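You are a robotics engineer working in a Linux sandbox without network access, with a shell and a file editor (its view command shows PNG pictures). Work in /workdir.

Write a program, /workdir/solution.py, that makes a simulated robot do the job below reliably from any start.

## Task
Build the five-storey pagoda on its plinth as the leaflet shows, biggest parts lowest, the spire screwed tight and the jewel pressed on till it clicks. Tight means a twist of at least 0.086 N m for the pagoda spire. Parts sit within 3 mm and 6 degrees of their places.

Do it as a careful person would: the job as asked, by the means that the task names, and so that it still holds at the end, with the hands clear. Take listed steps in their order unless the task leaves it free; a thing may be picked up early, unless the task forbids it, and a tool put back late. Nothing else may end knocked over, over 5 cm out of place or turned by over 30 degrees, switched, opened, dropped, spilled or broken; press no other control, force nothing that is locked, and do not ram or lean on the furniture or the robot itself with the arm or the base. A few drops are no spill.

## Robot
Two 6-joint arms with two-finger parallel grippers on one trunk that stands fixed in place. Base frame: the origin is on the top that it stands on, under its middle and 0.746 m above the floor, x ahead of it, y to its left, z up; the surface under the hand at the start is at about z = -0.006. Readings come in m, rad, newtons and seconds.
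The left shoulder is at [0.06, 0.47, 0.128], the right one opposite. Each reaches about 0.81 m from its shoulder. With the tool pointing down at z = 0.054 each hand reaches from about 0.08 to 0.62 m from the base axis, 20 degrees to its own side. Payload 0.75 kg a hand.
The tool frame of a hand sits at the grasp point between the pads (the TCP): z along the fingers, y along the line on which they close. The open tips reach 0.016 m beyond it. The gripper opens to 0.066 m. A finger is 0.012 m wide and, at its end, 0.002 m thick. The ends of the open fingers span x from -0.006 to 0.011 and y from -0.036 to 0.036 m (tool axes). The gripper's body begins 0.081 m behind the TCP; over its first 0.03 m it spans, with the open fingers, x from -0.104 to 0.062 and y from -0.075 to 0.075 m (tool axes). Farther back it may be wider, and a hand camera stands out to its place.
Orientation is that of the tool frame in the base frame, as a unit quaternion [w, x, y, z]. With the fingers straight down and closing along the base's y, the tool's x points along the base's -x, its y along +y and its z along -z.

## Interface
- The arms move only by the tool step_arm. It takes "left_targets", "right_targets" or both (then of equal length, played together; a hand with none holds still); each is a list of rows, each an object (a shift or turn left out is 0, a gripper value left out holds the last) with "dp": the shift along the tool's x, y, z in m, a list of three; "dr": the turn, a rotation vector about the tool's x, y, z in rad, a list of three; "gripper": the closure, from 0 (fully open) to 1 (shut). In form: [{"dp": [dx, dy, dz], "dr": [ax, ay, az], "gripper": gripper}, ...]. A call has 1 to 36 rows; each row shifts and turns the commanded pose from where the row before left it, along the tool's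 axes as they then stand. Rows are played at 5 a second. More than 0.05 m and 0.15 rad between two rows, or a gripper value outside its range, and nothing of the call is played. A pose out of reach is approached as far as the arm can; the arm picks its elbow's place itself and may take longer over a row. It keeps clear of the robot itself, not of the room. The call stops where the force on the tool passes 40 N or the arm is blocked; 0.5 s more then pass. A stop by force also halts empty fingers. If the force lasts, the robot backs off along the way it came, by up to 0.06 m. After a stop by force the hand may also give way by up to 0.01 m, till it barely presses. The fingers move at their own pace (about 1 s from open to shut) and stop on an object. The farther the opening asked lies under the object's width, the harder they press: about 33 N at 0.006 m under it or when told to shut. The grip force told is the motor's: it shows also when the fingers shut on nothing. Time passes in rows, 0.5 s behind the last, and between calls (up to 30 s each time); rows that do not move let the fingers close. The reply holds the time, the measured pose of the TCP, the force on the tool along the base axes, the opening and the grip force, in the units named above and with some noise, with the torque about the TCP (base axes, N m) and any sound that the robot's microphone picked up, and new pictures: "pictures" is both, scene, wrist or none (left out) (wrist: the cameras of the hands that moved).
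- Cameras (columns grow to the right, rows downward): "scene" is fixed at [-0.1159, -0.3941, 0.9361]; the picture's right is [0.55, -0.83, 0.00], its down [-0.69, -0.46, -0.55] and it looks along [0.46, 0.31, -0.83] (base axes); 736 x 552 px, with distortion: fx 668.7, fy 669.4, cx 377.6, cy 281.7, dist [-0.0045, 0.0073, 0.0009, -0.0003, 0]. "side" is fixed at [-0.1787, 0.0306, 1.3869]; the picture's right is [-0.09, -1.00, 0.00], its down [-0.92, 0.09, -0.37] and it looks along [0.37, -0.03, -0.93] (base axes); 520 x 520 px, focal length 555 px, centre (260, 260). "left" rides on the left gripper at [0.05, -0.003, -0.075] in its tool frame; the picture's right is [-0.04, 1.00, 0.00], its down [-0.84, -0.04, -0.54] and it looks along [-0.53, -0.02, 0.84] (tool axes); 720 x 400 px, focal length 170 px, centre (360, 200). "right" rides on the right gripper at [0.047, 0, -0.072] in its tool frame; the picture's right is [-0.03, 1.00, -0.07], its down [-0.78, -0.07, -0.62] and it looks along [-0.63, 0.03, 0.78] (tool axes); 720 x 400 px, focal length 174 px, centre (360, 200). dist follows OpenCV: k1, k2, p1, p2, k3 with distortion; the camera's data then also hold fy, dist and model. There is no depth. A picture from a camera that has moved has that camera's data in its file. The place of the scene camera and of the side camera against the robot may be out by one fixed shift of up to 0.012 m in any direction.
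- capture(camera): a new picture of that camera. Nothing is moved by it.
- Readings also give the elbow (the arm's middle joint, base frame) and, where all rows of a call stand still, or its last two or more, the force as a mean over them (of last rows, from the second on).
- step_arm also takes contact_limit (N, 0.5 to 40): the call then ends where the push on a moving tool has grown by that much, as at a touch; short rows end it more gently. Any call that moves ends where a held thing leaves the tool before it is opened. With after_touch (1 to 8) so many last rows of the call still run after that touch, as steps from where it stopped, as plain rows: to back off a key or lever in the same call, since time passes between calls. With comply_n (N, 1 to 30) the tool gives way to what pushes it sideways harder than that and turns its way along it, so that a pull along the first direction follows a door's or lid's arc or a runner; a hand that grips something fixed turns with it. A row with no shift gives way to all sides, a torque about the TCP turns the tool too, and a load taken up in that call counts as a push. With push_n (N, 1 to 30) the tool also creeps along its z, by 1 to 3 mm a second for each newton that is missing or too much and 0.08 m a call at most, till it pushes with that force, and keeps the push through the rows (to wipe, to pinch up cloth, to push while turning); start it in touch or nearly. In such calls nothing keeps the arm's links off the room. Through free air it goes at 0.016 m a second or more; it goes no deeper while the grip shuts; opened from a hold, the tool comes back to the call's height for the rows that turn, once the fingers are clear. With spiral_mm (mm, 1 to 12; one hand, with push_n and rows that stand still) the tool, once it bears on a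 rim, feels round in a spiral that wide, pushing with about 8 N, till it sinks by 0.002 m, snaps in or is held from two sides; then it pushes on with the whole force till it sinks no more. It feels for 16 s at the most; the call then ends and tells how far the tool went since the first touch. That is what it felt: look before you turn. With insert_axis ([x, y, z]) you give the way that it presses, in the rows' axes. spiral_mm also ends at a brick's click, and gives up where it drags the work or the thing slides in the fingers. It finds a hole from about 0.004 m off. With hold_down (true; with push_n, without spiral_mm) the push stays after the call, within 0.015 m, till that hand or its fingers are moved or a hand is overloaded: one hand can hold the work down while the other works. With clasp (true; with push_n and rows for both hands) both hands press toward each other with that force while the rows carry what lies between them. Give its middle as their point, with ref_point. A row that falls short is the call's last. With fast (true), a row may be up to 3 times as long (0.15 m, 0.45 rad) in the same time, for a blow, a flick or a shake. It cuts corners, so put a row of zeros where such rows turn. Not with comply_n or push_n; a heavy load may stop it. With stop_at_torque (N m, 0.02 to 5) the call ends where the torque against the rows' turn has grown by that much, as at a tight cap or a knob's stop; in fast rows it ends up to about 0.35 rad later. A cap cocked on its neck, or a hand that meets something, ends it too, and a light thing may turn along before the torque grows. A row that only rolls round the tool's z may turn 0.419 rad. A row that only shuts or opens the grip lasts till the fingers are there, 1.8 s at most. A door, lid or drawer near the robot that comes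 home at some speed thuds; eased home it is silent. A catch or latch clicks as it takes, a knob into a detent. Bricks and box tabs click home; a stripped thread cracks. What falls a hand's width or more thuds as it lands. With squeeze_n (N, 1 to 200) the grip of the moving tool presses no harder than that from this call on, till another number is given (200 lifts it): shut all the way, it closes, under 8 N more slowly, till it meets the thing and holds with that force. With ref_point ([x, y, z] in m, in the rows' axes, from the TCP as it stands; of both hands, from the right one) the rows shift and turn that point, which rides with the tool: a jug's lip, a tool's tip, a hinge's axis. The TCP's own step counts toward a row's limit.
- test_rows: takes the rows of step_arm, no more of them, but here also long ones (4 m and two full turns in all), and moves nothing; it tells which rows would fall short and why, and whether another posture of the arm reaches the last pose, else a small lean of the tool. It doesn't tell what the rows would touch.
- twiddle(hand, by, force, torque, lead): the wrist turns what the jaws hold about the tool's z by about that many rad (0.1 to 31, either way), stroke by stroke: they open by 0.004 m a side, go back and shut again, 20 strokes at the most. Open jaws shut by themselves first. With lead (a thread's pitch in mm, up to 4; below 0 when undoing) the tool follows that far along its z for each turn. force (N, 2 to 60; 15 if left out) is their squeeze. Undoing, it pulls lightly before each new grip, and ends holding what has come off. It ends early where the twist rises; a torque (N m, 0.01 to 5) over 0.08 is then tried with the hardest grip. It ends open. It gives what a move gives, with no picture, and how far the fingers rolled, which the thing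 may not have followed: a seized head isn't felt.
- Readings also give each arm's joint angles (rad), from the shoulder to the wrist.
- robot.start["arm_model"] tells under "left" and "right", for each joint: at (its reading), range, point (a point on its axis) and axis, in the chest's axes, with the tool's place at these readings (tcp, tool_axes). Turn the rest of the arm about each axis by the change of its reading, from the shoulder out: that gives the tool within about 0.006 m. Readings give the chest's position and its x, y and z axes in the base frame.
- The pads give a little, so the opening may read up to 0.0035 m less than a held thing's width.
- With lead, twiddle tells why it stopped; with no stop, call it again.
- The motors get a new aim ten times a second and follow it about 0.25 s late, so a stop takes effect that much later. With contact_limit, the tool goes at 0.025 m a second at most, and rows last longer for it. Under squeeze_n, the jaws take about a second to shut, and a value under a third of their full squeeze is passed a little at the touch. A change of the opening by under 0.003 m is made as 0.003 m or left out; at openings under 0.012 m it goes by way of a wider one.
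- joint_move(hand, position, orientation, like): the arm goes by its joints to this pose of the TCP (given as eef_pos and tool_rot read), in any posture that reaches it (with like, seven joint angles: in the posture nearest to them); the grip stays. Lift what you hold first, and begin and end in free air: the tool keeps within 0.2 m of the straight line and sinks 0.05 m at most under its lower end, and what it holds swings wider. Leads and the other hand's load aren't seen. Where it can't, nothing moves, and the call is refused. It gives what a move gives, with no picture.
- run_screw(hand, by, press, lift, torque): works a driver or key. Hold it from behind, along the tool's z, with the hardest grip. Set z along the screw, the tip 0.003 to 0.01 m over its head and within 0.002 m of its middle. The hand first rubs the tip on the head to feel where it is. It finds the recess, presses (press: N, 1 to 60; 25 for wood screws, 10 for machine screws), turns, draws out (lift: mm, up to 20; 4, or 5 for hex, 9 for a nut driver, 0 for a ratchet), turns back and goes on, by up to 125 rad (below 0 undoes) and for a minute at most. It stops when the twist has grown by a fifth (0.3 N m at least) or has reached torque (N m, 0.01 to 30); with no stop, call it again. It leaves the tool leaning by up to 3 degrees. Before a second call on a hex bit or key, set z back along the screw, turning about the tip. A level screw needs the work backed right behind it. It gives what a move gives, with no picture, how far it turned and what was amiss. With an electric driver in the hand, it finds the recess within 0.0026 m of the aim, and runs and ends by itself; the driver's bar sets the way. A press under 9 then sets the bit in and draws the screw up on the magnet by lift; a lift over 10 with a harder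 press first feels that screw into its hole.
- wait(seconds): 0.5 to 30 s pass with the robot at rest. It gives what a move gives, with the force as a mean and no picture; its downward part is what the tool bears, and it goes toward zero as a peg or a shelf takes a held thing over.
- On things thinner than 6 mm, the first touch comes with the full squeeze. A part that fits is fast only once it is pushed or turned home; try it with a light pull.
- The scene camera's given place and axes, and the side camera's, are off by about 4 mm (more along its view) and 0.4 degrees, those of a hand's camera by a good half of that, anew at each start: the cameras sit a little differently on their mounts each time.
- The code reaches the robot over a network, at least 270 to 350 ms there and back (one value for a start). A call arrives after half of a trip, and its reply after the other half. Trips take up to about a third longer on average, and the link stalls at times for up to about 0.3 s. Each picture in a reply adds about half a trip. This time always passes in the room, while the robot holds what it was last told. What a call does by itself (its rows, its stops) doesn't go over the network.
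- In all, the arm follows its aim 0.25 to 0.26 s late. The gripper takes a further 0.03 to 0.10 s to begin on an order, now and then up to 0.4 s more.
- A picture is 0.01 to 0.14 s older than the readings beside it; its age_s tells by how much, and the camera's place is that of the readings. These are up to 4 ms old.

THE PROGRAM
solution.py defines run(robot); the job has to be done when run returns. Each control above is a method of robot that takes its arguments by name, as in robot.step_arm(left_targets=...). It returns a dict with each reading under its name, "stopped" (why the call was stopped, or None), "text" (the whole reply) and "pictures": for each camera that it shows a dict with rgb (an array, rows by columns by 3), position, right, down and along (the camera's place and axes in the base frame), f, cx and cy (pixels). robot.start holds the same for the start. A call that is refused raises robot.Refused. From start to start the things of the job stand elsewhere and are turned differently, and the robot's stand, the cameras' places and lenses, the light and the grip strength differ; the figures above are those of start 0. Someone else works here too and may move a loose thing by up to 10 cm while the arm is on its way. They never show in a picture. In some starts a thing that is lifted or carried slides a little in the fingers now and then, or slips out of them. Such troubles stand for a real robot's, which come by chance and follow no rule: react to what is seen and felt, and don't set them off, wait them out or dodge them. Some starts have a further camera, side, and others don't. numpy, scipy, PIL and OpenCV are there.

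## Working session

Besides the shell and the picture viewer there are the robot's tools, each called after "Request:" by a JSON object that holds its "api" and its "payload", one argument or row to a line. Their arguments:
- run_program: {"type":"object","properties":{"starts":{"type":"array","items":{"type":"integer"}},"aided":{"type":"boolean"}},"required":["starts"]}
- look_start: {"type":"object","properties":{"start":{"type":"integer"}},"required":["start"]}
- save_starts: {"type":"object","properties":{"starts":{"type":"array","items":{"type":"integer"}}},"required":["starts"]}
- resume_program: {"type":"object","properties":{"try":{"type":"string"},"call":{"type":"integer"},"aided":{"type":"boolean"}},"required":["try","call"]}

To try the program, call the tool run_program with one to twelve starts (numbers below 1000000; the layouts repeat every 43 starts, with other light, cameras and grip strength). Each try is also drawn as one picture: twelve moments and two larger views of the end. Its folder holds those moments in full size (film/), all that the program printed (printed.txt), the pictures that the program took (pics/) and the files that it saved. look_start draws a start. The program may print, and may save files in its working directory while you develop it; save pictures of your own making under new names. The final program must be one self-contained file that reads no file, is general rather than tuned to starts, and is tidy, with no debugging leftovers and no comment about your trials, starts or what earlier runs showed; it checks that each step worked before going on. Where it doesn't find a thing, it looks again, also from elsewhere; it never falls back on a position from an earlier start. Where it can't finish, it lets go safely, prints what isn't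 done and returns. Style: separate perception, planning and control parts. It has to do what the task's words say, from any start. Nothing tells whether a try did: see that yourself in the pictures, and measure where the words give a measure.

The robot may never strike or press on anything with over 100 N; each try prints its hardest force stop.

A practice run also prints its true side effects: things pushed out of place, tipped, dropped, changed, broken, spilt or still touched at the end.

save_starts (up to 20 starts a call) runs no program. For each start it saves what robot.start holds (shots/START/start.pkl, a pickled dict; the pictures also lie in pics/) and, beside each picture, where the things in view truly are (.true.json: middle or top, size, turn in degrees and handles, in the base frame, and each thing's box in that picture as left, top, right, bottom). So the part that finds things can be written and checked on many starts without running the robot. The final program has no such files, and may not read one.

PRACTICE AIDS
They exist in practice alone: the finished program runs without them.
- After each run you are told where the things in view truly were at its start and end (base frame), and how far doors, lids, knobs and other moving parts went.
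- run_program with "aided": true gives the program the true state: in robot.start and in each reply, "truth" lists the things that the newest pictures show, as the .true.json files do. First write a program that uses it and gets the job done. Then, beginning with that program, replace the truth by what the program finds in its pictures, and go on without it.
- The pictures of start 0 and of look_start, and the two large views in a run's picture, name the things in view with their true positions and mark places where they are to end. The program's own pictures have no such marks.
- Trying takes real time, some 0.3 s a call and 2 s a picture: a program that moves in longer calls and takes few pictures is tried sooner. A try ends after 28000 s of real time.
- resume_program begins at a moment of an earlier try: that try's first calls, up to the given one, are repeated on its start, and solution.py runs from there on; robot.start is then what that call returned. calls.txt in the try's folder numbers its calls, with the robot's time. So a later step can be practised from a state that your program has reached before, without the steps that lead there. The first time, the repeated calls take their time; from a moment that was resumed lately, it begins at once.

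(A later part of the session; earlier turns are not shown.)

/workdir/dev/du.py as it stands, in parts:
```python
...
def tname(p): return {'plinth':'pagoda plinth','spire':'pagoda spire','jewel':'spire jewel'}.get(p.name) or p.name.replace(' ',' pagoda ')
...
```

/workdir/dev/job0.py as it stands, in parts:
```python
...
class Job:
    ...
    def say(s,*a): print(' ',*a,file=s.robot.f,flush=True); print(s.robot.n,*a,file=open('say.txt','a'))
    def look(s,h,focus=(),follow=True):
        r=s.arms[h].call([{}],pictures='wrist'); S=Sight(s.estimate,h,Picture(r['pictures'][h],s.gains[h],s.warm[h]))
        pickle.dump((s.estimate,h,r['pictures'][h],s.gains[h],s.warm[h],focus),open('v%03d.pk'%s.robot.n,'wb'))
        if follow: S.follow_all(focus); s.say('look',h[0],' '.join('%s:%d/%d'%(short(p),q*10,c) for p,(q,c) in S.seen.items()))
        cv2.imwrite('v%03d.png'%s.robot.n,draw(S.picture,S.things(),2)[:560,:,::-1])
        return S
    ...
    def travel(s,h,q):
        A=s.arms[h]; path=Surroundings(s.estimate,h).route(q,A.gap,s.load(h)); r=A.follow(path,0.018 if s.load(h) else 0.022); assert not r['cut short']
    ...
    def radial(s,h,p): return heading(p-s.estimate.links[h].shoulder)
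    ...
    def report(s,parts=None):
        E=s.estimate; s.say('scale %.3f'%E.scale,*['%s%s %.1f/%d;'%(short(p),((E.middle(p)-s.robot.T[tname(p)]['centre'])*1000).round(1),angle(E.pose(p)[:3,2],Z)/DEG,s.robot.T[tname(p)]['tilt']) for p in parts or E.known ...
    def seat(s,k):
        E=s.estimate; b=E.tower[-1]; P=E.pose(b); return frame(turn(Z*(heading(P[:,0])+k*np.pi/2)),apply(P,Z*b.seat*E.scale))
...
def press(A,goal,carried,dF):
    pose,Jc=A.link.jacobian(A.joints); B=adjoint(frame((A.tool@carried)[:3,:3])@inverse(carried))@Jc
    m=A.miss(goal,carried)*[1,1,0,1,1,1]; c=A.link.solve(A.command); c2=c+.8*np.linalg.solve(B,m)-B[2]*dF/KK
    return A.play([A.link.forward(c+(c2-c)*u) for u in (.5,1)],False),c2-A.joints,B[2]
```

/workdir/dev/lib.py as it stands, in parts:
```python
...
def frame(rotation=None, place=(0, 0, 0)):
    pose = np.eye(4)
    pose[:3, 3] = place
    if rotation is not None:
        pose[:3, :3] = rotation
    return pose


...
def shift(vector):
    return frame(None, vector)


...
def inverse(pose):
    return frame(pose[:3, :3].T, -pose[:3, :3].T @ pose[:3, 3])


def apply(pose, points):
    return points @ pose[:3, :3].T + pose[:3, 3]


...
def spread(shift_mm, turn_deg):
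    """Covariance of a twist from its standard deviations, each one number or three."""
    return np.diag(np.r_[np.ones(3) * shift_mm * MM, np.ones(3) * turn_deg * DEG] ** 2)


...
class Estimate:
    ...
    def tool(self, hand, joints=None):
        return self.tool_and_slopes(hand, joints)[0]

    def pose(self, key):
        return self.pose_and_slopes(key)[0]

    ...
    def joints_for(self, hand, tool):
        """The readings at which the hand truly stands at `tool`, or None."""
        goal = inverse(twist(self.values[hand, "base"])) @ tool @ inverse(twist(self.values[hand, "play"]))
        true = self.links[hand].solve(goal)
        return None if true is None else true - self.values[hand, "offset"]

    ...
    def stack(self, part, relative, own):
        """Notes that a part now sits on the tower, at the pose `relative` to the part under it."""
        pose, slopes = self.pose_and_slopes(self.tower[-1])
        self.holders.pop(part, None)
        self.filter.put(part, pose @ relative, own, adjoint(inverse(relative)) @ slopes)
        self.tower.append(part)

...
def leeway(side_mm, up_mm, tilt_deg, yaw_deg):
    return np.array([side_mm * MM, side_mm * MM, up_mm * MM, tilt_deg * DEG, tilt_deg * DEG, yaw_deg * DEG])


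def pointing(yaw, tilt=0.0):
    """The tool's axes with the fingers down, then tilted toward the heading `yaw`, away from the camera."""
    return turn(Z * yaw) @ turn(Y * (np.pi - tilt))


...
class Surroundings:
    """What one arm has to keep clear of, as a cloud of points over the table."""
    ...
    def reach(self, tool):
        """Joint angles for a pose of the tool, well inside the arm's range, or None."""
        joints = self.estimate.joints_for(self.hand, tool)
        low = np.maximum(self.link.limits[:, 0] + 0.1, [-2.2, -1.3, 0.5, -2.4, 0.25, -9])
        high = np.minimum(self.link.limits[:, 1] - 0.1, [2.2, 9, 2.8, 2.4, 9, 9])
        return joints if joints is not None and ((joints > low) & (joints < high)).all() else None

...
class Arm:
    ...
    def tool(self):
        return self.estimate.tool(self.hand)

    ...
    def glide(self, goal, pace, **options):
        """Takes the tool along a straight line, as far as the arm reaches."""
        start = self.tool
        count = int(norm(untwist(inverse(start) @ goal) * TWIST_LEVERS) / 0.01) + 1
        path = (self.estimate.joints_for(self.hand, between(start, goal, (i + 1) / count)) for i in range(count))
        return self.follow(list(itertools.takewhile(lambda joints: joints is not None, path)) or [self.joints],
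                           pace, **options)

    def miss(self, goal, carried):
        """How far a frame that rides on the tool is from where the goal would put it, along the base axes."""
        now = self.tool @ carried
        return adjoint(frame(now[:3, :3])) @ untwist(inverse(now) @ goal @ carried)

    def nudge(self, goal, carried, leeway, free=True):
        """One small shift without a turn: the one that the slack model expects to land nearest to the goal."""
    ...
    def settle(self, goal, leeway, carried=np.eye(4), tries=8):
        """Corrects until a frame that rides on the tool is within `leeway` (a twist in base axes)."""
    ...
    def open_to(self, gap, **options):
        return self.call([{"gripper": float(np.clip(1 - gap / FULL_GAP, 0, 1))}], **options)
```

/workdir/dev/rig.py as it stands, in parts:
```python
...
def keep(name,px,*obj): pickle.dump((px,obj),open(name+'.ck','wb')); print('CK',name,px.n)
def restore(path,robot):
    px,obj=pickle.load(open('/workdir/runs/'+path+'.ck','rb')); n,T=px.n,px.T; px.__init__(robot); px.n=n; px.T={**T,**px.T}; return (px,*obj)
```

```bash
cd /workdir && ls runs | tr '\n' ' '; echo; ls runs/026_start0; tail -70 runs/026_start0/trace.txt | cut -c1-200; nproc; free -g
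```

```text
004_start0 005_start0 006_start0 007_start1 007_start10 007_start8 008_start0 009_start0 010_start0 011_start0 012_start0 013_start0 014_start0 015_start0 016_start0 017_start0 018_start0 019_start0 020_start0 021_start0 022_start0 023_start0 024_start0 025_start0 026_start0 
calls.txt
film
film.png
hover.ck
pics
printed.txt
say.txt
solution.py
trace.txt
v467.pk
v467.png
v469.pk
v469.png
v472.pk
v472.png
v474.pk
v474.png
v483.pk
v483.png
v486.pk
v486.png
v493.pk
v493.png
v494.pk
v494.png
v500.pk
v500.png
v502.pk
v502.png
v506.pk
v506.png
v508.pk
v508.png
v514.pk
v514.png
v516.pk
v516.png
v525.pk
v525.png
v527.pk
v527.png
v530.pk
v530.png
  scale 0.996 je[-0.6 -2.8  0.9] 0.5/0; sp[-0.7 -2.1  4.5] 0.7/0;
494 [0.3+2.0] 1156.5 step l 1 {'pictures': 'wrist'} [0.4456, 0.1016, 0.2803] [-1.5, 1.1, -0.2] [0.0, -0.02, 0.08] 0.0462 0.0 {'stops so far': '1, the hardest at 41 N'}
495 [0.1+1.6] 1158.0 step r 2 {} [0.3025, -0.0658, 0.3044] [1.9, 1.7, 1.6] [-0.11, 0.04, 0.02] 0.012 32.7 {'stops so far': '1, the hardest at 41 N'}
  down 7 [ 0.44  0.52  7.18 -9.15  3.6  -4.43] [1.9, 1.7, 1.6] {'stops so far': '1, the hardest at 41 N'}
496 [0.0+1.3] 1159.2 step r 2 {} [0.3026, -0.0655, 0.3015] [0.9, 2.4, 1.0] [-0.05, 0.05, -0.01] 0.012 33.2 {'stops so far': '1, the hardest at 41 N'}
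  down 5 [  0.44   0.72   4.23 -11.59   4.3   -2.15] [0.9, 2.4, 1.0] {'stops so far': '1, the hardest at 41 N'}
497 [0.0+3.3] 1160.4 step r 2 {} [0.3027, -0.0651, 0.2984] [0.9, 3.1, 1.8] [-0.1, 0.07, 0.0] 0.012 32.6 {'stops so far': '1, the hardest at 41 N'}
  down 3 [  0.49   1.21   1.03 -11.49   5.02  -1.93] [0.9, 3.1, 1.8] {'stops so far': '1, the hardest at 41 N'}
498 [0.0+4.8] 1161.6 step r 2 {} [0.3027, -0.0651, 0.2984] [-0.6, -0.6, -1.7] [0.07, -0.02, 0.04] 0.012 33.0 {'stops so far': '1, the hardest at 41 N'}
  down 1 [  0.53   1.15   0.99 -11.65   5.06  -2.24] [-0.6, -0.6, -1.7] {'stops so far': '1, the hardest at 41 N'}
499 [0.0+5.0] 1162.9 step r 2 {} [0.3027, -0.0646, 0.2953] [1.5, 3.0, 2.8] [-0.06, 0.06, -0.03] 0.012 33.1 {'stops so far': '1, the hardest at 41 N'}
  down -1 [  0.5    1.71  -2.04 -11.79   5.74  -1.35] [1.5, 3.0, 2.8] {'stops so far': '1, the hardest at 41 N'}
500 [0.0+4.7] 1163.9 step l 1 {'pictures': 'wrist'} [0.4456, 0.1016, 0.2803] [-1.6, 0.8, -0.7] [-0.03, -0.02, 0.08] 0.0462 0.0 {'stops so far': '1, the hardest at 41 N'}
  scale 0.996 je[-0.5 -2.4  0.9] 0.8/1; sp[-0.7 -3.1  3.5] 0.7/1;
  {'name': 'spire jewel', 'centre': [0.314, -0.063, 0.29], 'size': [0.013, 0.013, 0.018], 'yaw': -27.0, 'tilt': 1, 'foot_top_z': [0.281, 0.299]} {'name': 'pagoda spire', 'centre': [0.314, -0.064, 0.25
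501 [0.1+7.3] 1165.5 step r 3 {} [0.3035, -0.064, 0.2987] [0.0, 1.0, -0.5] [-0.07, -0.02, 0.01] 0.012 33.4 {'stops so far': '1, the hardest at 41 N'}
502 [0.0+3.9] 1166.5 step l 1 {'pictures': 'wrist'} [0.4456, 0.1016, 0.2803] [-0.7, 0.9, -0.5] [-0.01, -0.02, 0.09] 0.0462 0.1 {'stops so far': '1, the hardest at 41 N'}
  PULL [ 1.3   2.32  1.32 -8.22  4.06  7.63] [0.0, 1.0, -0.5] [[0.197, 0.217], [0.218, 0.287], [0.284, 0.303]]
503 [0.1+8.2] 1168.6 step r 5 {} [0.3039, -0.0644, 0.2951] [1.3, 3.4, 4.2] [-0.05, 0.02, -0.06] 0.012 32.4 {'stops so far': '1, the hardest at 41 N'}
  back [ 1.8   2.18 -2.1  -6.11  1.48  6.2 ] [1.3, 3.4, 4.2] {'stops so far': '1, the hardest at 41 N'}
504 [0.0+5.1] 1169.8 step r 2 {} [0.303, -0.0666, 0.2949] [1.8, 3.8, 4.6] [-0.01, 0.04, 0.01] 0.012 33.0 {'stops so far': '1, the hardest at 41 N'}
  press [ 0.97  0.07 -2.35  0.82 -3.74  5.7 ] [1.8, 3.8, 4.6] 0.012 [ 7.89 -8.47  9.08 -1.82  8.91 15.95] {'stops so far': '1, the hardest at 41 N'}
505 [0.0+5.6] 1171.0 step r 2 {} [0.302, -0.0669, 0.2947] [0.8, 1.3, 4.1] [0.09, -0.08, 0.07] 0.012 33.3 {'stops so far': '1, the hardest at 41 N'}
  press [-0.08 -0.42 -2.43  2.16 -3.59 -4.22] [0.8, 1.3, 4.1] 0.012 [ 5.97 -2.63  7.15  5.32 12.26  6.88] {'stops so far': '1, the hardest at 41 N'}
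506 [0.0+4.6] 1172.0 step l 1 {'pictures': 'wrist'} [0.4456, 0.1016, 0.2803] [-0.8, 1.2, -0.7] [-0.04, 0.02, 0.08] 0.0462 0.0 {'stops so far': '1, the hardest at 41 N'}
  pressed [[0.197, 0.216], [0.218, 0.287], [0.281, 0.299]]
507 [0.1+7.6] 1174.3 step r 6 {} [0.3028, -0.0658, 0.3044] [-2.0, -2.6, -2.5] [0.09, -0.06, 0.05] 0.012 33.3 {'stops so far': '1, the hardest at 41 N'}
508 [0.0+1.5] 1175.3 step l 1 {'pictures': 'wrist'} [0.4456, 0.1016, 0.2803] [-1.3, 0.0, -0.7] [-0.02, -0.03, 0.09] 0.0462 0.0 {'stops so far': '1, the hardest at 41 N'}
  PULL [ 0.73  0.89  7.24  4.57 -5.69  5.95] [-2.0, -2.6, -2.5] [[0.197, 0.216], [0.218, 0.287], [0.29, 0.309]]
509 [0.1+4.0] 1177.2 step r 4 {} [0.303, -0.0656, 0.2978] [1.2, 2.0, 3.0] [-0.07, 0.09, -0.05] 0.012 32.7 {'stops so far': '1, the hardest at 41 N'}
  back [ 0.84  0.89  0.53 -0.76 -3.66  5.34] [1.2, 2.0, 3.0] {'stops so far': '1, the hardest at 41 N'}
510 [0.0+5.4] 1178.4 step r 2 {} [0.3027, -0.0653, 0.295] [0.1, 1.7, 1.7] [0.03, 0.02, 0.04] 0.012 33.1 {'stops so far': '1, the hardest at 41 N'}
  press [ 0.57  1.17 -2.2   2.2  -0.1  -2.35] [0.1, 1.7, 1.7] 0.012 [ 0.74 -5.51  4.47  4.02 11.08  0.89] {'stops so far': '1, the hardest at 41 N'}
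511 [0.0+4.7] 1179.6 step r 2 {} [0.3027, -0.0663, 0.2948] [1.6, 3.3, 6.3] [-0.06, -0.03, -0.04] 0.012 32.8 {'stops so far': '1, the hardest at 41 N'}
  press [ 0.52  0.31 -2.46  0.32  0.6  -3.26] [1.6, 3.3, 6.3] 0.012 [ 1.83 -3.96  9.41  6.18 10.73 -1.08] {'stops so far': '1, the hardest at 41 N'}
512 [0.0+4.9] 1180.8 step r 2 {} [0.302, -0.0665, 0.2949] [0.8, 3.6, 7.3] [-0.05, -0.07, -0.04] 0.012 33.1 {'stops so far': '1, the hardest at 41 N'}
  press [-0.02 -0.   -2.49 -1.4   1.76  4.68] [0.8, 3.6, 7.3] 0.012 [ 3.74 -0.31 12.67  4.09 11.49  6.22] {'stops so far': '1, the hardest at 41 N'}
513 [0.0+6.0] 1182.2 step r 2 {} [0.3021, -0.0669, 0.2947] [1.5, 2.3, 8.5] [-0.05, -0.05, 0.02] 0.012 33.0 {'stops so far': '1, the hardest at 41 N'}
  press [ 0.04 -0.51 -2.48 -3.28 -1.66  3.49] [1.5, 2.3, 8.5] 0.012 [ 3.91  3.75 14.72  7.59 11.78  9.48] {'stops so far': '1, the hardest at 41 N'}
514 [0.0+4.2] 1183.2 step l 1 {'pictures': 'wrist'} [0.4456, 0.1016, 0.2803] [-1.1, 0.3, 0.3] [0.01, -0.03, 0.09] 0.0462 0.0 {'stops so far': '1, the hardest at 41 N'}
  pressed [[0.197, 0.216], [0.218, 0.287], [0.281, 0.299]]
515 [0.1+8.0] 1185.4 step r 6 {} [0.3021, -0.0648, 0.3024] [-0.4, -2.8, -2.0] [0.06, -0.06, 0.04] 0.012 34.0 {'stops so far': '1, the hardest at 41 N'}
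516 [0.0+1.4] 1186.4 step l 1 {'pictures': 'wrist'} [0.4456, 0.1016, 0.2803] [-1.7, 0.4, 0.7] [-0.03, -0.03, 0.05] 0.0462 0.0 {'stops so far': '1, the hardest at 41 N'}
  PULL [ 0.    1.77  5.3   2.85 -1.23  8.56] [-0.4, -2.8, -2.0] [[0.197, 0.216], [0.218, 0.287], [0.288, 0.307]]
517 [0.1+4.4] 1188.3 step r 4 {} [0.3034, -0.0645, 0.3005] [0.1, 2.3, 3.5] [0.09, -0.02, 0.0] 0.012 33.2 {'stops so far': '1, the hardest at 41 N'}
  back [ 1.45  2.25  3.36  7.33 -8.31  6.5 ] [0.1, 2.3, 3.5] {'stops so far': '1, the hardest at 41 N'}
518 [0.0+6.1] 1189.5 step r 2 {} [0.3026, -0.066, 0.3006] [0.7, 3.8, 5.8] [0.03, -0.05, 0.01] 0.012 32.5 {'stops so far': '1, the hardest at 41 N'}
  press [ 0.62  0.47  3.34  6.52 -6.75  3.55] [0.7, 3.8, 5.8] 0.012 [ 0.59  1.64  8.33  5.19 16.56  6.97] {'stops so far': '1, the hardest at 41 N'}
519 [0.0+5.0] 1190.7 step r 2 {} [0.302, -0.0676, 0.3005] [0.4, 0.6, 6.9] [0.07, -0.15, 0.04] 0.012 32.7 {'stops so far': '1, the hardest at 41 N'}
  press [ 0.02 -0.96  3.23  0.49 -3.25  2.48] [0.4, 0.6, 6.9] 0.012 [ 1.19  8.95  5.41  8.62 20.09  8.36] {'stops so far': '1, the hardest at 41 N'}
520 [0.0+4.6] 1192.0 step r 2 {} [0.3016, -0.0689, 0.3008] [-0.6, -0.3, 6.3] [0.02, -0.08, 0.03] 0.012 33.3 {'stops so far': '1, the hardest at 41 N'}
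  press [-0.49 -2.63  3.35 -6.68  1.53 -3.83] [-0.6, -0.3, 6.3] 0.012 [ 1.61 14.59  7.62 12.12 11.46  7.43] {'stops so far': '1, the hardest at 41 N'}
521 [0.0+4.5] 1193.2 step r 2 {} [0.3012, -0.0679, 0.3007] [0.0, -0.8, 8.8] [-0.01, -0.1, -0.06] 0.012 32.8 {'stops so far': '1, the hardest at 41 N'}
  press [-0.97 -1.36  3.3  -1.94  6.21 -4.62] [0.0, -0.8, 8.8] 0.012 [ 2.53 18.32 12.12  9.7   6.37  5.08] {'stops so far': '1, the hardest at 41 N'}
522 [0.0+4.8] 1194.4 step r 2 {} [0.3012, -0.0666, 0.3006] [0.8, -0.3, 10.2] [-0.08, -0.14, -0.02] 0.012 33.5 {'stops so far': '1, the hardest at 41 N'}
  press [-0.77  0.01  3.22 -1.13  3.03  3.61] [0.8, -0.3, 10.2] 0.012 [ 2.94 21.59 15.47  8.12  7.24  9.76] {'stops so far': '1, the hardest at 41 N'}
523 [0.0+4.7] 1195.6 step r 2 {} [0.3021, -0.0657, 0.3003] [-0.6, -2.4, 12.1] [0.14, -0.08, 0.01] 0.012 33.2 {'stops so far': '1, the hardest at 41 N'}
  press [ 0.04  0.87  3.15  1.86 -0.11  3.3 ] [-0.6, -2.4, 12.1] 0.012 [ 3.67 23.89 19.04  8.79 11.76 11.46] {'stops so far': '1, the hardest at 41 N'}
524 [0.0+4.9] 1196.8 step r 2 {} [0.302, -0.0657, 0.3002] [-0.1, -0.9, 13.2] [0.13, -0.12, 0.07] 0.012 32.3 {'stops so far': '1, the hardest at 41 N'}
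  press [ 0.01  0.85  2.93  1.4  -1.19 -2.35] [-0.1, -0.9, 13.2] 0.012 [ 2.43 25.05 23.69 13.26 13.01  6.45] {'stops so far': '1, the hardest at 41 N'}
525 [0.0+4.3] 1197.8 step l 1 {'pictures': 'wrist'} [0.4456, 0.1016, 0.2803] [-1.1, 0.3, -0.5] [0.01, -0.03, 0.08] 0.0462 0.1 {'stops so far': '1, the hardest at 41 N'}
  pressed [[0.197, 0.216], [0.218, 0.286], [0.286, 0.305]]
526 [0.1+5.9] 1199.5 step r 3 {} [0.303, -0.0657, 0.3026] [-1.0, -1.7, -2.0] [0.02, -0.04, -0.03] 0.012 32.7 {'stops so far': '1, the hardest at 41 N'}
527 [0.0+1.8] 1200.5 step l 1 {'pictures': 'wrist'} [0.4456, 0.1016, 0.2803] [-0.5, 0.7, -0.5] [-0.02, -0.02, 0.08] 0.0462 0.1 {'stops so far': '1, the hardest at 41 N'}
  PULL [ 1.04  0.92  5.55 -0.35 -5.73  6.72] [-1.0, -1.7, -2.0] [[0.197, 0.216], [0.218, 0.287], [0.289, 0.307]]
528 [0.1+4.0] 1202.3 step r 4 {} [0.3037, -0.065, 0.3006] [0.5, 3.6, 5.8] [-0.05, 0.08, 0.0] 0.012 33.1 {'stops so far': '1, the hardest at 41 N'}
  back [  1.73   1.65   3.18   6.93 -10.54   6.1 ] [0.5, 3.6, 5.8] {'stops so far': '1, the hardest at 41 N'}
529 [0.0+4.5] 1203.7 step r 1 {} [0.3031, -0.0648, 0.3] [1.3, 1.1, 0.3] [0.04, -0.03, 0.01] 0.0398 0.0 {'heard': 'thud, thud, thud', 'stops so far': '1, the hardest at 41 N'}
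530 [0.0+1.2] 1204.7 step l 1 {'pictures': 'wrist'} [0.4456, 0.1016, 0.2803] [-0.9, 0.0, -0.2] [0.0, -0.02, 0.1] 0.0462 0.0 {'stops so far': '1, the hardest at 41 N'}
  [[0.197, 0.216], [0.218, 0.287], [-0.008, 0.008]]
2
               total        used        free      shared  buff/cache   available
Mem:               3           0           3           0           0           3
Swap:              0           0           0
```

```bash
cd /workdir && head -12 runs/026_start0/trace.txt | cut -c1-330; echo; grep -n "press" runs/025_start0/trace.txt | cut -c1-140 | tail -40; tail -5 runs/025_start0/say.txt | cut -c1-400
```

```text
462 [0.0+2.0] 1082.3 step r 1 {} [0.315, -0.0609, 0.2549] [-1.7, -4.4, 1.3] [0.74, -0.32, -0.01] 0.066 0.1 {'right hand out of reach, approached as far as the arm can': "row 1 (row 1: the arm can't take that pose from this posture; short by 0.0 m and 0.052 rad)"}
463 [0.0+1.4] 1084.2 step l 5 {} [0.4458, 0.1015, 0.2802] [-4.8, 1.4, -0.7] [0.02, -0.02, 0.08] 0.0462 0.0 {}
464 [0.0+2.5] 1087.6 step r 13 {} [0.2733, -0.1029, 0.2425] [1.8, 3.4, 2.1] [-0.07, 0.06, 0.01] 0.066 0.0 {}
465 [0.2+5.6] 1095.7 step r 36 {} [0.2285, -0.3692, 0.1358] [1.3, 0.4, 1.3] [-0.05, 0.09, -0.02] 0.066 0.1 {}
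466 [0.0+0.7] 1096.7 step r 1 {} [0.2272, -0.372, 0.1333] [0.9, 1.7, 1.0] [-0.06, 0.07, 0.02] 0.066 0.1 {}
467 [0.0+1.3] 1097.8 step r 1 {'pictures': 'wrist'} [0.2272, -0.372, 0.1333] [2.2, 1.4, 0.1] [-0.03, 0.09, 0.02] 0.066 0.0 {}
  look r ro0:8/0 pl:9/2 ro1:8/0
468 [0.5+3.2] 1102.5 step r 16 {} [0.2127, -0.3512, 0.0777] [1.0, 0.9, 0.9] [-0.07, 0.04, 0.0] 0.066 0.1 {}
469 [0.0+1.2] 1103.5 step r 1 {'pictures': 'wrist'} [0.2128, -0.3509, 0.0773] [0.1, -0.4, 0.6] [-0.07, 0.1, 0.01] 0.066 0.1 {}
  look r ro0:7/0 pl:9/0 ro1:7/0 ro2:7/1 je:10/0
  scale 0.996 je[-2.1 -2.1  0.9] 3.2/0;
  [[  0.66 -30.     0.5    1.  ]

73:  press [-0.43 -0.38 -0.11  0.89  1.05 -0.65] [1.5, 2.2, 6.2] 0.012 [0.83 5.75 7.77 6.38 9.01 2.25] [-0.02 -0.48 -0.38 -0.07 -0.08 -0.  ]
75:  press [-1.19 -1.33 -0.38 -1.    4.88 -3.06] [0.8, 0.7, 9.6] 0.012 [ 1.77 14.79 10.84 13.1  13.09 -0.35] [-0.02 -0.48 -0.38 -0.07 -0.08 
77:  press [-2.4  -1.44 -0.47 -3.15  9.42  1.1 ] [0.4, -0.1, 11.5] 0.012 [ 2.72 23.85 16.05 14.82 13.29  2.77] [-0.02 -0.48 -0.38 -0.07 -0.0
79:  press [-2.43 -1.7  -0.55 -2.03 11.4  -3.97] [0.8, -0.6, 14.6] 0.012 [ 3.92 32.6  21.59 17.21 12.76 -0.14] [-0.02 -0.47 -0.38 -0.07 -0.0
81:  press [-2.45 -0.99 -2.07 -3.7  12.44  0.42] [1.0, -1.3, 17.8] 0.012 [ 5.34 39.69 25.11 17.55 15.52  1.93] [-0.02 -0.47 -0.38 -0.07 -0.0
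83:  press [ -2.45  -0.6   -6.14 -11.65  15.51   1.96] [1.5, 1.0, 21.4] 0.0116 [ 6.43 41.4  29.11 17.92 15.33  5.39] [-0.02 -0.47 -0.38 -0.0
85:  press [-1.75  0.04 -7.   -3.3  10.18 -3.89] [1.8, 2.4, 27.8] 0.0114 [ 6.58 45.69 37.03 22.66 17.72  0.55] [-0.02 -0.48 -0.38 -0.06 -0.0
87:  press [-1.88 -0.09 -7.6  -4.45 10.74 -3.72] [1.9, 2.1, 31.3] 0.0116 [ 6.71 48.77 48.69 26.34 15.05 -1.18] [-0.02 -0.48 -0.38 -0.07 -0.0
89:  press [ -3.59  -1.76 -16.33 -19.84  22.03  -3.87] [1.0, -1.0, 22.5] 0.0124 [ 6.76 50.   41.48 26.37 14.35 -4.33] [-0.02 -0.48 -0.38 -0.
512 {'name': 'spire jewel', 'centre': [0.311, -0.066, 0.29], 'size': [0.013, 0.013, 0.018], 'yaw': -33.0, 'tilt': 1, 'foot_top_z': [0.28, 0.299]} {'name': 'pagoda spire', 'centre': [0.312, -0.065, 0.252], 'size': [0.02, 0.02, 0.068], 'yaw': 134.0, 'tilt': 1, 'foot_top_z': [0.218, 0.286]}
513 look r ro4:9/15 je:6/3
514 ease [  1.52   4.07 -16.29   2.81 -20.54  22.06] [-1.4, -0.4, 8.4]
515 ease [ 10.04   3.1   -8.68  11.2  -54.05   9.15] [-0.6, -0.7, -2.2]
517 {'name': 'spire jewel', 'centre': [0.314, -0.064, 0.29], 'size': [0.013, 0.013, 0.018], 'yaw': -29.0, 'tilt': 0, 'foot_top_z': [0.281, 0.299]} {'name': 'pagoda spire', 'centre': [0.314, -0.064, 0.252], 'size': [0.02, 0.02, 0.068], 'yaw': 134.0, 'tilt': 0, 'foot_top_z': [0.218, 0.287]}
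```

View /workdir/start0/pics/000_scene.png

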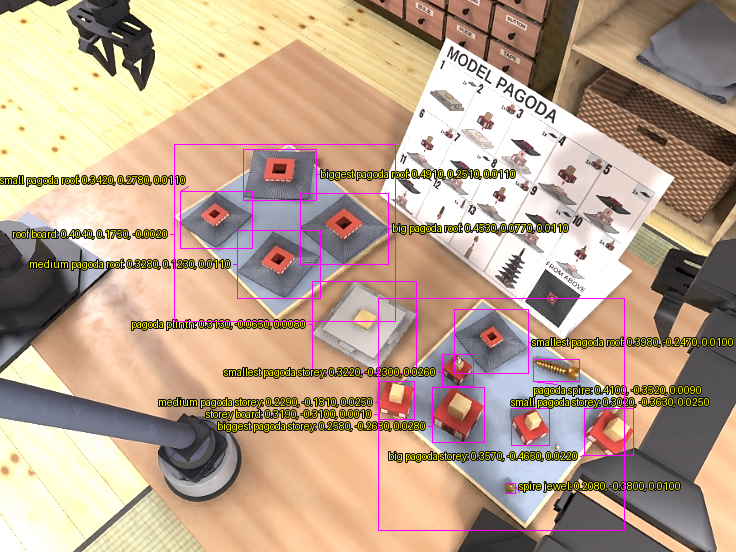

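```bash
cd /workdir && sed -n 13,62p runs/026_start0/trace.txt | cut -c1-260; cat runs/025_start0/printed.txt | tail -5
```

```text
 [  0.66 -30.     0.33   2.67]
 [  0.66 -30.     0.33   1.  ]
 [  0.67 -30.     0.67   1.  ]
 [  0.67 -30.     0.17   2.67]]
470 [1.1+1.8] 1106.2 step r 1 {} [0.2125, -0.3508, 0.0771] [0.5, -0.2, 1.0] [-0.05, 0.05, -0.02] 0.028 0.0 {}
471 [0.1+2.6] 1110.4 step r 16 {} [0.2091, -0.3713, 0.0608] [-2.1, -1.1, 0.2] [0.1, -0.03, -0.01] 0.028 0.0 {}
472 [0.0+1.0] 1111.3 step r 1 {'pictures': 'wrist'} [0.2091, -0.3713, 0.0608] [-2.0, -1.7, 0.2] [0.05, -0.04, 0.01] 0.028 0.0 {}
  look r je:10/0
473 [0.1+1.9] 1114.2 step r 9 {} [0.2137, -0.3704, 0.0293] [-0.2, 0.6, 1.3] [-0.05, 0.1, -0.03] 0.028 0.1 {}
474 [0.0+1.1] 1115.3 step r 1 {'pictures': 'wrist'} [0.2137, -0.3704, 0.0293] [-0.1, 1.3, 1.2] [-0.06, 0.1, -0.03] 0.028 0.1 {}
  look r je:10/0
  scale 0.996 je[-2.1 -2.   0.8] 2.7/0;
475 [0.1+2.1] 1118.1 step r 9 {} [0.2111, -0.3712, 0.0148] [0.2, 0.5, 7.2] [-0.08, 0.05, -0.04] 0.028 0.1 {}
476 [0.0+1.6] 1119.3 step r 2 {} [0.2112, -0.3711, 0.0144] [-4.3, -1.4, 19.5] [-0.06, 0.01, 0.0] 0.028 0.0 {}
477 [0.0+1.4] 1120.5 step r 2 {} [0.2113, -0.371, 0.0143] [-4.7, -0.6, 27.8] [-0.11, 0.14, -0.05] 0.028 0.0 {}
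478 [0.0+1.4] 1121.7 step r 2 {} [0.2113, -0.371, 0.0143] [-1.5, 0.2, 30.0] [-0.18, 0.2, -0.13] 0.028 0.0 {}
479 [0.0+1.5] 1123.0 step r 2 {} [0.2111, -0.3711, 0.0142] [-5.0, -3.9, 36.0] [-0.13, 0.18, -0.03] 0.028 0.1 {}
480 [0.0+1.6] 1124.5 step r 2 {} [0.2111, -0.3711, 0.0147] [0.6, 1.2, 6.7] [0.07, -0.04, 0.02] 0.028 0.0 {'stopped': 'stopped in row 2 (right hand): the force on the tool passed its limit at 41 N (the readings are from after the stop); the commanded pose is no
  at grip False [ 0.09  0.43 -2.92  9.54 -6.85 -1.19]
481 [0.0+1.8] 1125.9 step r 1 {'squeeze_n': 200} [0.211, -0.3711, 0.0146] [-0.4, -0.1, 4.3] [0.0, 0.05, 0.02] 0.012 33.5 {'stops so far': '1, the hardest at 41 N'}
  gap 12.0
482 [0.0+3.4] 1128.9 step r 11 {} [0.211, -0.3709, 0.0626] [0.2, 0.1, -2.3] [0.05, -0.08, 0.03] 0.012 33.3 {'stops so far': '1, the hardest at 41 N'}
483 [0.0+1.5] 1129.9 step r 1 {'pictures': 'wrist'} [0.211, -0.3709, 0.0627] [0.9, 0.6, -1.4] [0.06, -0.06, 0.0] 0.012 33.3 {'stops so far': '1, the hardest at 41 N'}
  look r je:9/1
  in hand [   0.55    0.56   -2.92   -0.34  -14.52 -786.63] 12.0
  scale 0.996 je[-2.5 -1.8  0.9] 0.4/0;
484 [0.3+9.4] 1138.5 step r 36 {} [0.2953, -0.1846, 0.2537] [-1.6, -2.5, -1.3] [-0.08, 0.1, -0.03] 0.012 32.4 {'stops so far': '1, the hardest at 41 N'}
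485 [0.0+5.4] 1143.1 step r 19 {} [0.285, -0.0789, 0.3154] [-0.6, -2.9, -2.0] [-0.11, 0.04, -0.06] 0.012 32.3 {'stops so far': '1, the hardest at 41 N'}
486 [0.0+1.6] 1144.1 step r 1 {'pictures': 'wrist'} [0.2851, -0.0788, 0.3155] [-0.6, -3.1, -2.4] [-0.04, 0.08, -0.02] 0.012 33.2 {'stops so far': '1, the hardest at 41 N'}
  look r ro4:9/2 sp:9/2 je:6/1
  in hand [   0.46    0.62   -2.82   -1.65  -15.95 -786.19]
  scale 0.996 je[-0.5 -1.9  0.7] 0.7/1; sp[-0.7 -2.   4.5] 0.7/0;
487 [0.4+4.1] 1148.0 step r 13 {} [0.3027, -0.0666, 0.3104] [-0.9, -3.1, -3.2] [0.05, -0.03, 0.03] 0.012 33.2 {'stops so far': '1, the hardest at 41 N'}
488 [0.0+1.3] 1149.2 step r 2 {} [0.3033, -0.0672, 0.3089] [0.4, 0.9, 1.3] [-0.04, 0.06, -0.01] 0.012 33.2 {'stops so far': '1, the hardest at 41 N'}
489 [0.0+1.3] 1150.5 step r 2 {} [0.301, -0.0649, 0.3066] [-0.3, -2.7, -2.9] [0.08, 0.0, 0.07] 0.012 32.8 {'stops so far': '1, the hardest at 41 N'}
490 [0.0+1.3] 1151.7 step r 2 {} [0.301, -0.0648, 0.3065] [0.8, 0.7, 0.6] [-0.07, 0.02, -0.03] 0.012 32.8 {'stops so far': '1, the hardest at 41 N'}
491 [0.0+1.3] 1152.9 step r 2 {} [0.3025, -0.066, 0.3063] [-0.6, -1.2, -1.0] [0.01, -0.05, -0.04] 0.012 33.1 {'stops so far': '1, the hardest at 41 N'}
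492 [0.0+1.3] 1154.1 step r 2 {} [0.3025, -0.066, 0.3063] [-0.8, -0.1, -0.9] [-0.01, -0.01, 0.01] 0.012 33.2 {'stops so far': '1, the hardest at 41 N'}
493 [0.0+1.5] 1155.1 step r 1 {'pictures': 'wrist'} [0.3025, -0.066, 0.3063] [-1.4, -0.2, -0.5] [0.04, -0.05, 0.02] 0.012 33.2 {'stops so far': '1, the hardest at 41 N'}
  look r ro4:9/3 je:8/1
  scale 0.996 je[-0.6 -2.8  0.9] 0.5/0; sp[-0.7 -2.1  4.5] 0.7/0;
494 [0.3+2.0] 1156.5 step l 1 {'pictures': 'wrist'} [0.4456, 0.1016, 0.2803] [-1.5, 1.1, -0.2] [0.0, -0.02, 0.08] 0.0462 0.0 {'stops so far': '1, the hardest at 41 N'}
495 [0.1+1.6] 1158.0 step r 2 {} [0.3025, -0.0658, 0.3044] [1.9, 1.7, 1.6] [-0.11, 0.04, 0.02] 0.012 32.7 {'stops so far': '1, the hardest at 41 N'}
  down 7 [ 0.44  0.52  7.18 -9.15  3.6  -4.43] [1.9, 1.7, 1.6] {'stops so far': '1, the hardest at 41 N'}
496 [0.0+1.3] 1159.2 step r 2 {} [0.3026, -0.0655, 0.3015] [0.9, 2.4, 1.0] [-0.05, 0.05, -0.01] 0.012 33.2 {'stops so far': '1, the hardest at 41 N'}
  down 5 [  0.44   0.72   4.23 -11.59   4.3   -2.15] [0.9, 2.4, 1.0] {'stops so far': '1, the hardest at 41 N'}
497 [0.0+3.3] 1160.4 step r 2 {} [0.3027, -0.0651, 0.2984] [0.9, 3.1, 1.8] [-0.1, 0.07, 0.0] 0.012 32.6 {'stops so far': '1, the hardest at 41 N'}
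  down 3 [  0.49   1.21   1.03 -11.49   5.02  -1.93] [0.9, 3.1, 1.8] {'stops so far': '1, the hardest at 41 N'}
498 [0.0+4.8] 1161.6 step r 2 {} [0.3027, -0.0651, 0.2984] [-0.6, -0.6, -1.7] [0.07, -0.02, 0.04] 0.012 33.0 {'stops so far': '1, the hardest at 41 N'}
  down 1 [  0.53   1.15   0.99 -11.65   5.06  -2.24] [-0.6, -0.6, -1.7] {'stops so far': '1, the hardest at 41 N'}
CK hover 496
```

```bash
cd /workdir
cat > solution.py <<'E'
import sys; sys.path.insert(0,'/workdir/dev')
from job0 import *
def run(robot):
    px,s,k=restore('026_start0/hover',robot); E=s.estimate; h='right'; A=s.arms[h]; part=JEWEL; b=SPIRE
    goal=lambda z,o=np.zeros(3): shift(Z*z+o)@s.seat(k)@inverse(E.values[part])
    M=lambda: -A.miss(goal(0),E.values[part])*1000
    ex=lambda: {a:b for a,b in px.ex.items() if a!='stops so far'}
    for z in (7,5,3,1,-1,-3,-3.5):
        r=A.nudge(goal(z*MM),E.values[part],leeway(.5,.8,1.2,1.2),free=False); m=M(); s.say('down',z,m,r[h+'_ft_force'],ex())
    tt=lambda: [px.T[tname(p)]['foot_top_z'] for p in (ROOFS[4],SPIRE,JEWEL)]
    s.look('left',follow=False); s.say(tt()); z0=M()[2]*MM
    for F in (11,14,18,24):
        for i in range(12):
            r,lead,Bz=press(A,goal(0),E.values[part],2.5 if i>1 else 4); s.say('press',M(),r[h+'_ft_force'],A.gap,ex())
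            if r[h+'_ft_force'][2]>F or M()[2]*MM<z0-.003: break
        s.look('left',follow=False); s.say('pressed',F,tt()); z1=M()[2]*MM
        r=A.glide(goal(z1+.003),.002,free=False); s.look('left',follow=False); s.say('PULL',M(),r[h+'_ft_force'],tt(),ex())
        if tt()[1][0]>.2195: s.say('FAST'); break
        r=A.glide(goal(z1+.0005),.002,free=False); s.say('back',M(),r[h+'_ft_force'],ex())
        if z1<z0-.003: break
    A.open_to(.04); s.look('left',follow=False); s.say(tt()); keep('open',px,s,k)
E
```

```text
(no output)
```

Request:
{"api": "resume_program", "payload": {
  "try": "026_start0",
  "call": 494,
  "aided": true
}}

```text
start 0: the program ran to its end; ended at 1222 s after 49 calls; force stops 1, the hardest at 41 N; side effects: none; picture: runs/027_start0/film.png
truly, at the start (base frame, m): pagoda plinth middle [0.313, -0.065, 0.008], turned -89.0 degrees; biggest pagoda storey middle [0.258, -0.268, 0.028], turned -180.0 degrees; biggest pagoda roof middle [0.491, 0.251, 0.011], turned -149.0 degrees; big pagoda storey middle [0.357, -0.465, 0.022], turned -5.0 degrees; big pagoda roof middle [0.453, 0.077, 0.011], turned 79.0 degrees; medium pagoda storey middle [0.229, -0.181, 0.025], turned -161.0 degrees; medium pagoda roof middle [0.328, 0.123, 0.011], turned 92.0 degrees; small pagoda storey middle [0.302, -0.363, 0.025], turned -31.0 degrees; small pagoda roof middle [0.342, 0.278, 0.011], turned -4.0 degrees; smallest pagoda storey middle [0.322, -0.23, 0.026], turned -98.0 degrees; smallest pagoda roof middle [0.398, -0.247, 0.01], turned 67.0 degrees; pagoda spire middle [0.41, -0.352, 0.009], turned -177.0 degrees; spire jewel middle [0.208, -0.38, 0.01], turned 172.0 degrees; storey board middle [0.319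, -0.31, 0.001], turned -99.0 degrees; roof board middle [0.404, 0.175, -0.002], turned -103.0 degrees
truly, at the end (base frame, m): pagoda plinth middle [0.313, -0.065, 0.008], turned -89.0 degrees; biggest pagoda roof middle [0.314, -0.065, 0.051], turned -178.0 degrees; big pagoda roof middle [0.314, -0.064, 0.09], turned 2.0 degrees; medium pagoda roof middle [0.314, -0.065, 0.129], turned 92.0 degrees; small pagoda storey middle [0.314, -0.065, 0.162], turned 2.0 degrees; small pagoda roof middle [0.314, -0.065, 0.167], turned -87.0 degrees; smallest pagoda storey middle [0.313, -0.065, 0.202], turned 2.0 degrees; smallest pagoda roof middle [0.313, -0.064, 0.206], turned 92.0 degrees; pagoda spire middle [0.313, -0.065, 0.252], turned 136.0 degrees; spire jewel middle [0.313, -0.064, 0.29], turned -35.0 degrees; roof board middle [0.404, 0.175, -0.002], turned -103.0 degrees; pagoda leaflet middle [0.607, -0.155, 0.126], turned -102.0 degrees; storey board middle [0.319, -0.31, 0.001], turned -99.0 degrees
CK open 543
```

```bash
cd /workdir; cut -c1-170 runs/027_start0/say.txt
```

```text
495 down 7 [ 0.43  0.57  7.17 -9.09  3.58 -4.35] [1.3, 2.2, 1.6] {}
496 down 5 [  0.29   0.76   4.36 -11.45   4.16  -1.64] [0.7, 3.1, 1.8] {}
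497 down 3 [  0.39   1.14   0.9  -11.93   5.32  -1.92] [0.8, 2.5, 1.7] {}
498 down 1 [  0.44   1.09   0.86 -12.09   5.36  -2.23] [-0.6, 0.4, -0.7] {}
499 down -1 [  1.04   1.85  -2.33 -12.33   3.84  -1.36] [0.4, 3.7, 4.3] {}
500 down -3 [ 1.09  1.56 -2.44 -7.91  1.12 -0.68] [1.3, 2.7, 4.7] {}
501 down -3.5 [  0.79   0.91  -2.33 -10.88   2.67  -2.12] [-1.2, -2.2, -1.0] {}
502 [[0.197, 0.216], [0.218, 0.287], [0.281, 0.299]]
503 press [ 1.18  1.19 -2.63 -5.34 -1.45 -1.18] [0.3, 3.0, 6.3] 0.012 {}
504 press [ 0.34  0.41 -2.55  1.36 -0.89 -1.85] [1.6, 2.1, 9.3] 0.012 {}
505 press [-0.2  -0.34 -2.82 -0.85 -2.04  3.58] [0.2, 0.9, 9.9] 0.012 {}
506 press [-0.36 -0.49 -2.85 -0.82 -1.43  2.79] [0.4, -0.7, 11.0] 0.012 {}
507 press [-0.68 -0.68 -2.84 -2.09  0.75  1.61] [0.1, 0.3, 12.7] 0.012 {}
508 pressed 11 [[0.197, 0.216], [0.218, 0.286], [0.281, 0.299]]
510 PULL [ 0.88  0.69  1.2   0.89 -1.82  3.85] [-1.7, -2.8, -2.4] [[0.197, 0.216], [0.218, 0.287], [0.284, 0.303]] {}
511 back [ 1.56  1.26 -2.14  1.23 -7.39  3.39] [1.6, 3.6, 3.4] {}
512 press [ 1.07  0.63 -2.39  0.18 -6.53  2.8 ] [1.5, 2.6, 5.8] 0.012 {}
513 press [-0.07  0.13 -2.5   1.83 -1.23  1.14] [1.3, 2.5, 9.8] 0.012 {}
514 press [-0.24 -0.41 -2.48 -0.51  0.32 -0.49] [0.7, 0.7, 11.6] 0.012 {}
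515 press [-0.84 -0.69 -2.76  1.26  3.07 -3.24] [-0.6, -0.1, 12.2] 0.012 {}
516 press [-0.86 -0.69 -2.86  0.37  1.93  0.68] [1.9, 2.8, 16.0] 0.012 {}
517 pressed 14 [[0.197, 0.216], [0.218, 0.286], [0.28, 0.299]]
519 PULL [ 0.62  0.96  1.82  0.98 -4.2   8.66] [-0.7, -2.4, -3.4] [[0.197, 0.216], [0.218, 0.287], [0.285, 0.303]] {}
520 back [ 0.38  1.15 -2.3  -1.75 -1.77  8.54] [0.7, 2.7, 2.6] {}
521 press [ 0.2   0.61 -2.49  7.57 -2.41 -0.42] [1.1, 1.8, 4.6] 0.012 {}
522 press [-0.1  -0.89 -2.54  2.1  -0.41 -1.58] [0.2, 1.7, 8.2] 0.012 {}
523 press [-0.17 -1.03 -2.68  0.13 -0.65 -1.6 ] [-0.2, 0.6, 8.9] 0.012 {}
524 press [-0.26 -0.79 -2.73 -1.24 -3.3  -2.02] [-0.9, -1.3, 11.6] 0.012 {}
525 press [-0.72  0.01 -2.69 -8.53  1.09  4.6 ] [-0.5, -0.8, 13.9] 0.012 {}
526 press [-0.11  1.13 -2.88  2.75 -0.3   3.78] [-0.2, -0.2, 17.4] 0.012 {}
527 press [-0.33  0.34 -4.74 -0.13  2.48  0.18] [0.1, 1.7, 18.9] 0.012 {}
528 pressed 18 [[0.197, 0.216], [0.218, 0.286], [0.28, 0.299]]
530 PULL [ 0.11  0.91 -1.38  1.03 -3.02  9.46] [-0.3, -2.7, -1.5] [[0.197, 0.216], [0.218, 0.287], [0.284, 0.302]] {}
531 back [ 0.61  1.29 -4.57  1.7  -3.76  5.75] [0.7, 1.1, 2.3] {}
532 press [ 0.52  1.19 -4.9   4.54 -1.84 -0.24] [0.0, 1.2, 5.4] 0.0118 {}
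533 press [ 0.51  0.56 -4.81  4.09 -2.18 -0.33] [0.5, 2.5, 9.4] 0.0118 {}
534 press [ 0.1  -0.7  -4.86 -0.41 -1.41 -1.86] [0.4, 1.4, 12.6] 0.0118 {}
535 press [-0.44 -1.38 -5.1  -3.54  1.46 -2.29] [0.8, 1.7, 14.4] 0.0118 {}
536 press [-0.12 -0.47 -5.15 -1.48 -1.32  3.11] [0.8, -0.2, 16.3] 0.0118 {}
537 press [-0.64 -0.52 -5.54 -2.74  0.67  3.34] [-0.5, -0.5, 16.2] 0.0118 {}
538 pressed 24 [[0.197, 0.216], [0.218, 0.286], [0.28, 0.299]]
540 PULL [-0.05  1.31 -1.42  6.04 -2.17  4.96] [-1.0, -2.5, -1.9] [[0.197, 0.216], [0.218, 0.287], [0.285, 0.304]] {}
541 back [ 0.55  1.98 -5.4   4.58 -4.42  9.16] [0.9, 2.4, 3.1] {}
543 [[0.197, 0.216], [0.218, 0.287], [0.281, 0.299]]
```

```bash
cd /workdir && cat > solution.py <<'E'
import sys; sys.path.insert(0,'/workdir/dev')
from job0 import *
def run(robot):
    px,s,k=restore('027_start0/open',robot); E=s.estimate; h='right'; A=s.arms[h]; part=JEWEL; b=SPIRE
    E.stack(JEWEL,shift(Z*.063*E.scale),spread(.5,1))
    ex=lambda: {a:b for a,b in px.ex.items() if a!='stops so far'}
    tt=lambda: [px.T[tname(p)]['foot_top_z'] for p in (ROOFS[4],SPIRE,JEWEL)]
    A.open_to(.066); A.glide(shift(Z*.01)@A.tool@shift(-Z*.04),.015); s.look(h); s.report([part,b])
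    top=lambda: apply(E.pose(part),Z*.0183*E.scale)
    c=np.array([-.0055,0,.004]); U=Surroundings(E,h); opts=[]
    for yaw in range(-60,61,10):
        R=pointing(s.radial(h,top())+np.pi+yaw*DEG,-70*DEG); q=U.reach(frame(R,top()+Z*.02)@shift(-c)); s.say(yaw,q)
        if q is not None: opts.append((abs(q[4]-.7),yaw))
    yaw=min(opts)[1]; R=pointing(s.radial(h,top())+np.pi+yaw*DEG,-70*DEG); car=frame(R.T,c)
    goal=lambda z: frame(R,top()+Z*z)@shift(-c)
    M=lambda: -A.miss(goal(0),car)*1000
    s.travel(h,E.joints_for(h,goal(.02)@shift(-Z*.03))); s.look(h); s.report([part,b]); A.open_to(0)
    A.glide(goal(.012),.008); A.settle(goal(.008),leeway(.8,2,1.5,1.5),car,4); s.look(h); s.look('left',follow=False); keep('over',px,s,k)
    for z in (5,3,1,-1,-3,-5,-7):
        r=A.nudge(goal(z*MM),car,leeway(.5,.8,1.2,1.2),free=False); m=M(); s.say('down',z,m,r[h+'_ft_force'],ex())
        if m[2]>z+1 and r[h+'_ft_force'][2]>4.5: break
    for i in range(16):
        r,lead,Bz=press(A,goal(0),car,2.5); s.say('press',M(),r[h+'_ft_force'],A.gap,ex(),lead*1000,Bz)
        if r[h+'_ft_force'][2]>31 or 'heard' in px.ex: break
    s.look('left',follow=False); s.say(tt()); s.look(h)
    r=A.glide(goal(.015),.004,free=False); s.look('left',follow=False); s.say('up',M(),tt(),ex())
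E
```

```text
(no output)
```

Request:
{"api": "resume_program", "payload": {
  "try": "027_start0",
  "call": 543,
  "aided": true
}}

```text
start 0: the program ran to its end; ended at 1286 s after 36 calls; force stops 0; side effects: none; picture: runs/028_start0/film.png
truly, at the start (base frame, m): pagoda plinth middle [0.313, -0.065, 0.008], turned -89.0 degrees; biggest pagoda storey middle [0.258, -0.268, 0.028], turned -180.0 degrees; biggest pagoda roof middle [0.491, 0.251, 0.011], turned -149.0 degrees; big pagoda storey middle [0.357, -0.465, 0.022], turned -5.0 degrees; big pagoda roof middle [0.453, 0.077, 0.011], turned 79.0 degrees; medium pagoda storey middle [0.229, -0.181, 0.025], turned -161.0 degrees; medium pagoda roof middle [0.328, 0.123, 0.011], turned 92.0 degrees; small pagoda storey middle [0.302, -0.363, 0.025], turned -31.0 degrees; small pagoda roof middle [0.342, 0.278, 0.011], turned -4.0 degrees; smallest pagoda storey middle [0.322, -0.23, 0.026], turned -98.0 degrees; smallest pagoda roof middle [0.398, -0.247, 0.01], turned 67.0 degrees; pagoda spire middle [0.41, -0.352, 0.009], turned -177.0 degrees; spire jewel middle [0.208, -0.38, 0.01], turned 172.0 degrees; storey board middle [0.319, -0.31, 0.001], turned -99.0 degrees; roof board middle [0.404, 0.175, -0.002], turned -103.0 degrees
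truly, at the end (base frame, m): pagoda plinth middle [0.313, -0.065, 0.008], turned -89.0 degrees; biggest pagoda roof middle [0.314, -0.065, 0.051], turned -178.0 degrees; big pagoda roof middle [0.313, -0.065, 0.09], turned 2.0 degrees; medium pagoda roof middle [0.314, -0.065, 0.129], turned 92.0 degrees; small pagoda storey middle [0.314, -0.065, 0.162], turned 2.0 degrees; small pagoda roof middle [0.314, -0.065, 0.167], turned -87.0 degrees; smallest pagoda storey middle [0.313, -0.065, 0.202], turned 2.0 degrees; smallest pagoda roof middle [0.313, -0.065, 0.206], turned 92.0 degrees; pagoda spire middle [0.313, -0.065, 0.252], turned 136.0 degrees; spire jewel middle [0.313, -0.066, 0.29], turned -35.0 degrees; roof board middle [0.404, 0.175, -0.002], turned -103.0 degrees; pagoda leaflet middle [0.607, -0.155, 0.126], turned -102.0 degrees; storey board middle [0.319, -0.31, 0.001], turned -99.0 degrees
CK over 558
```

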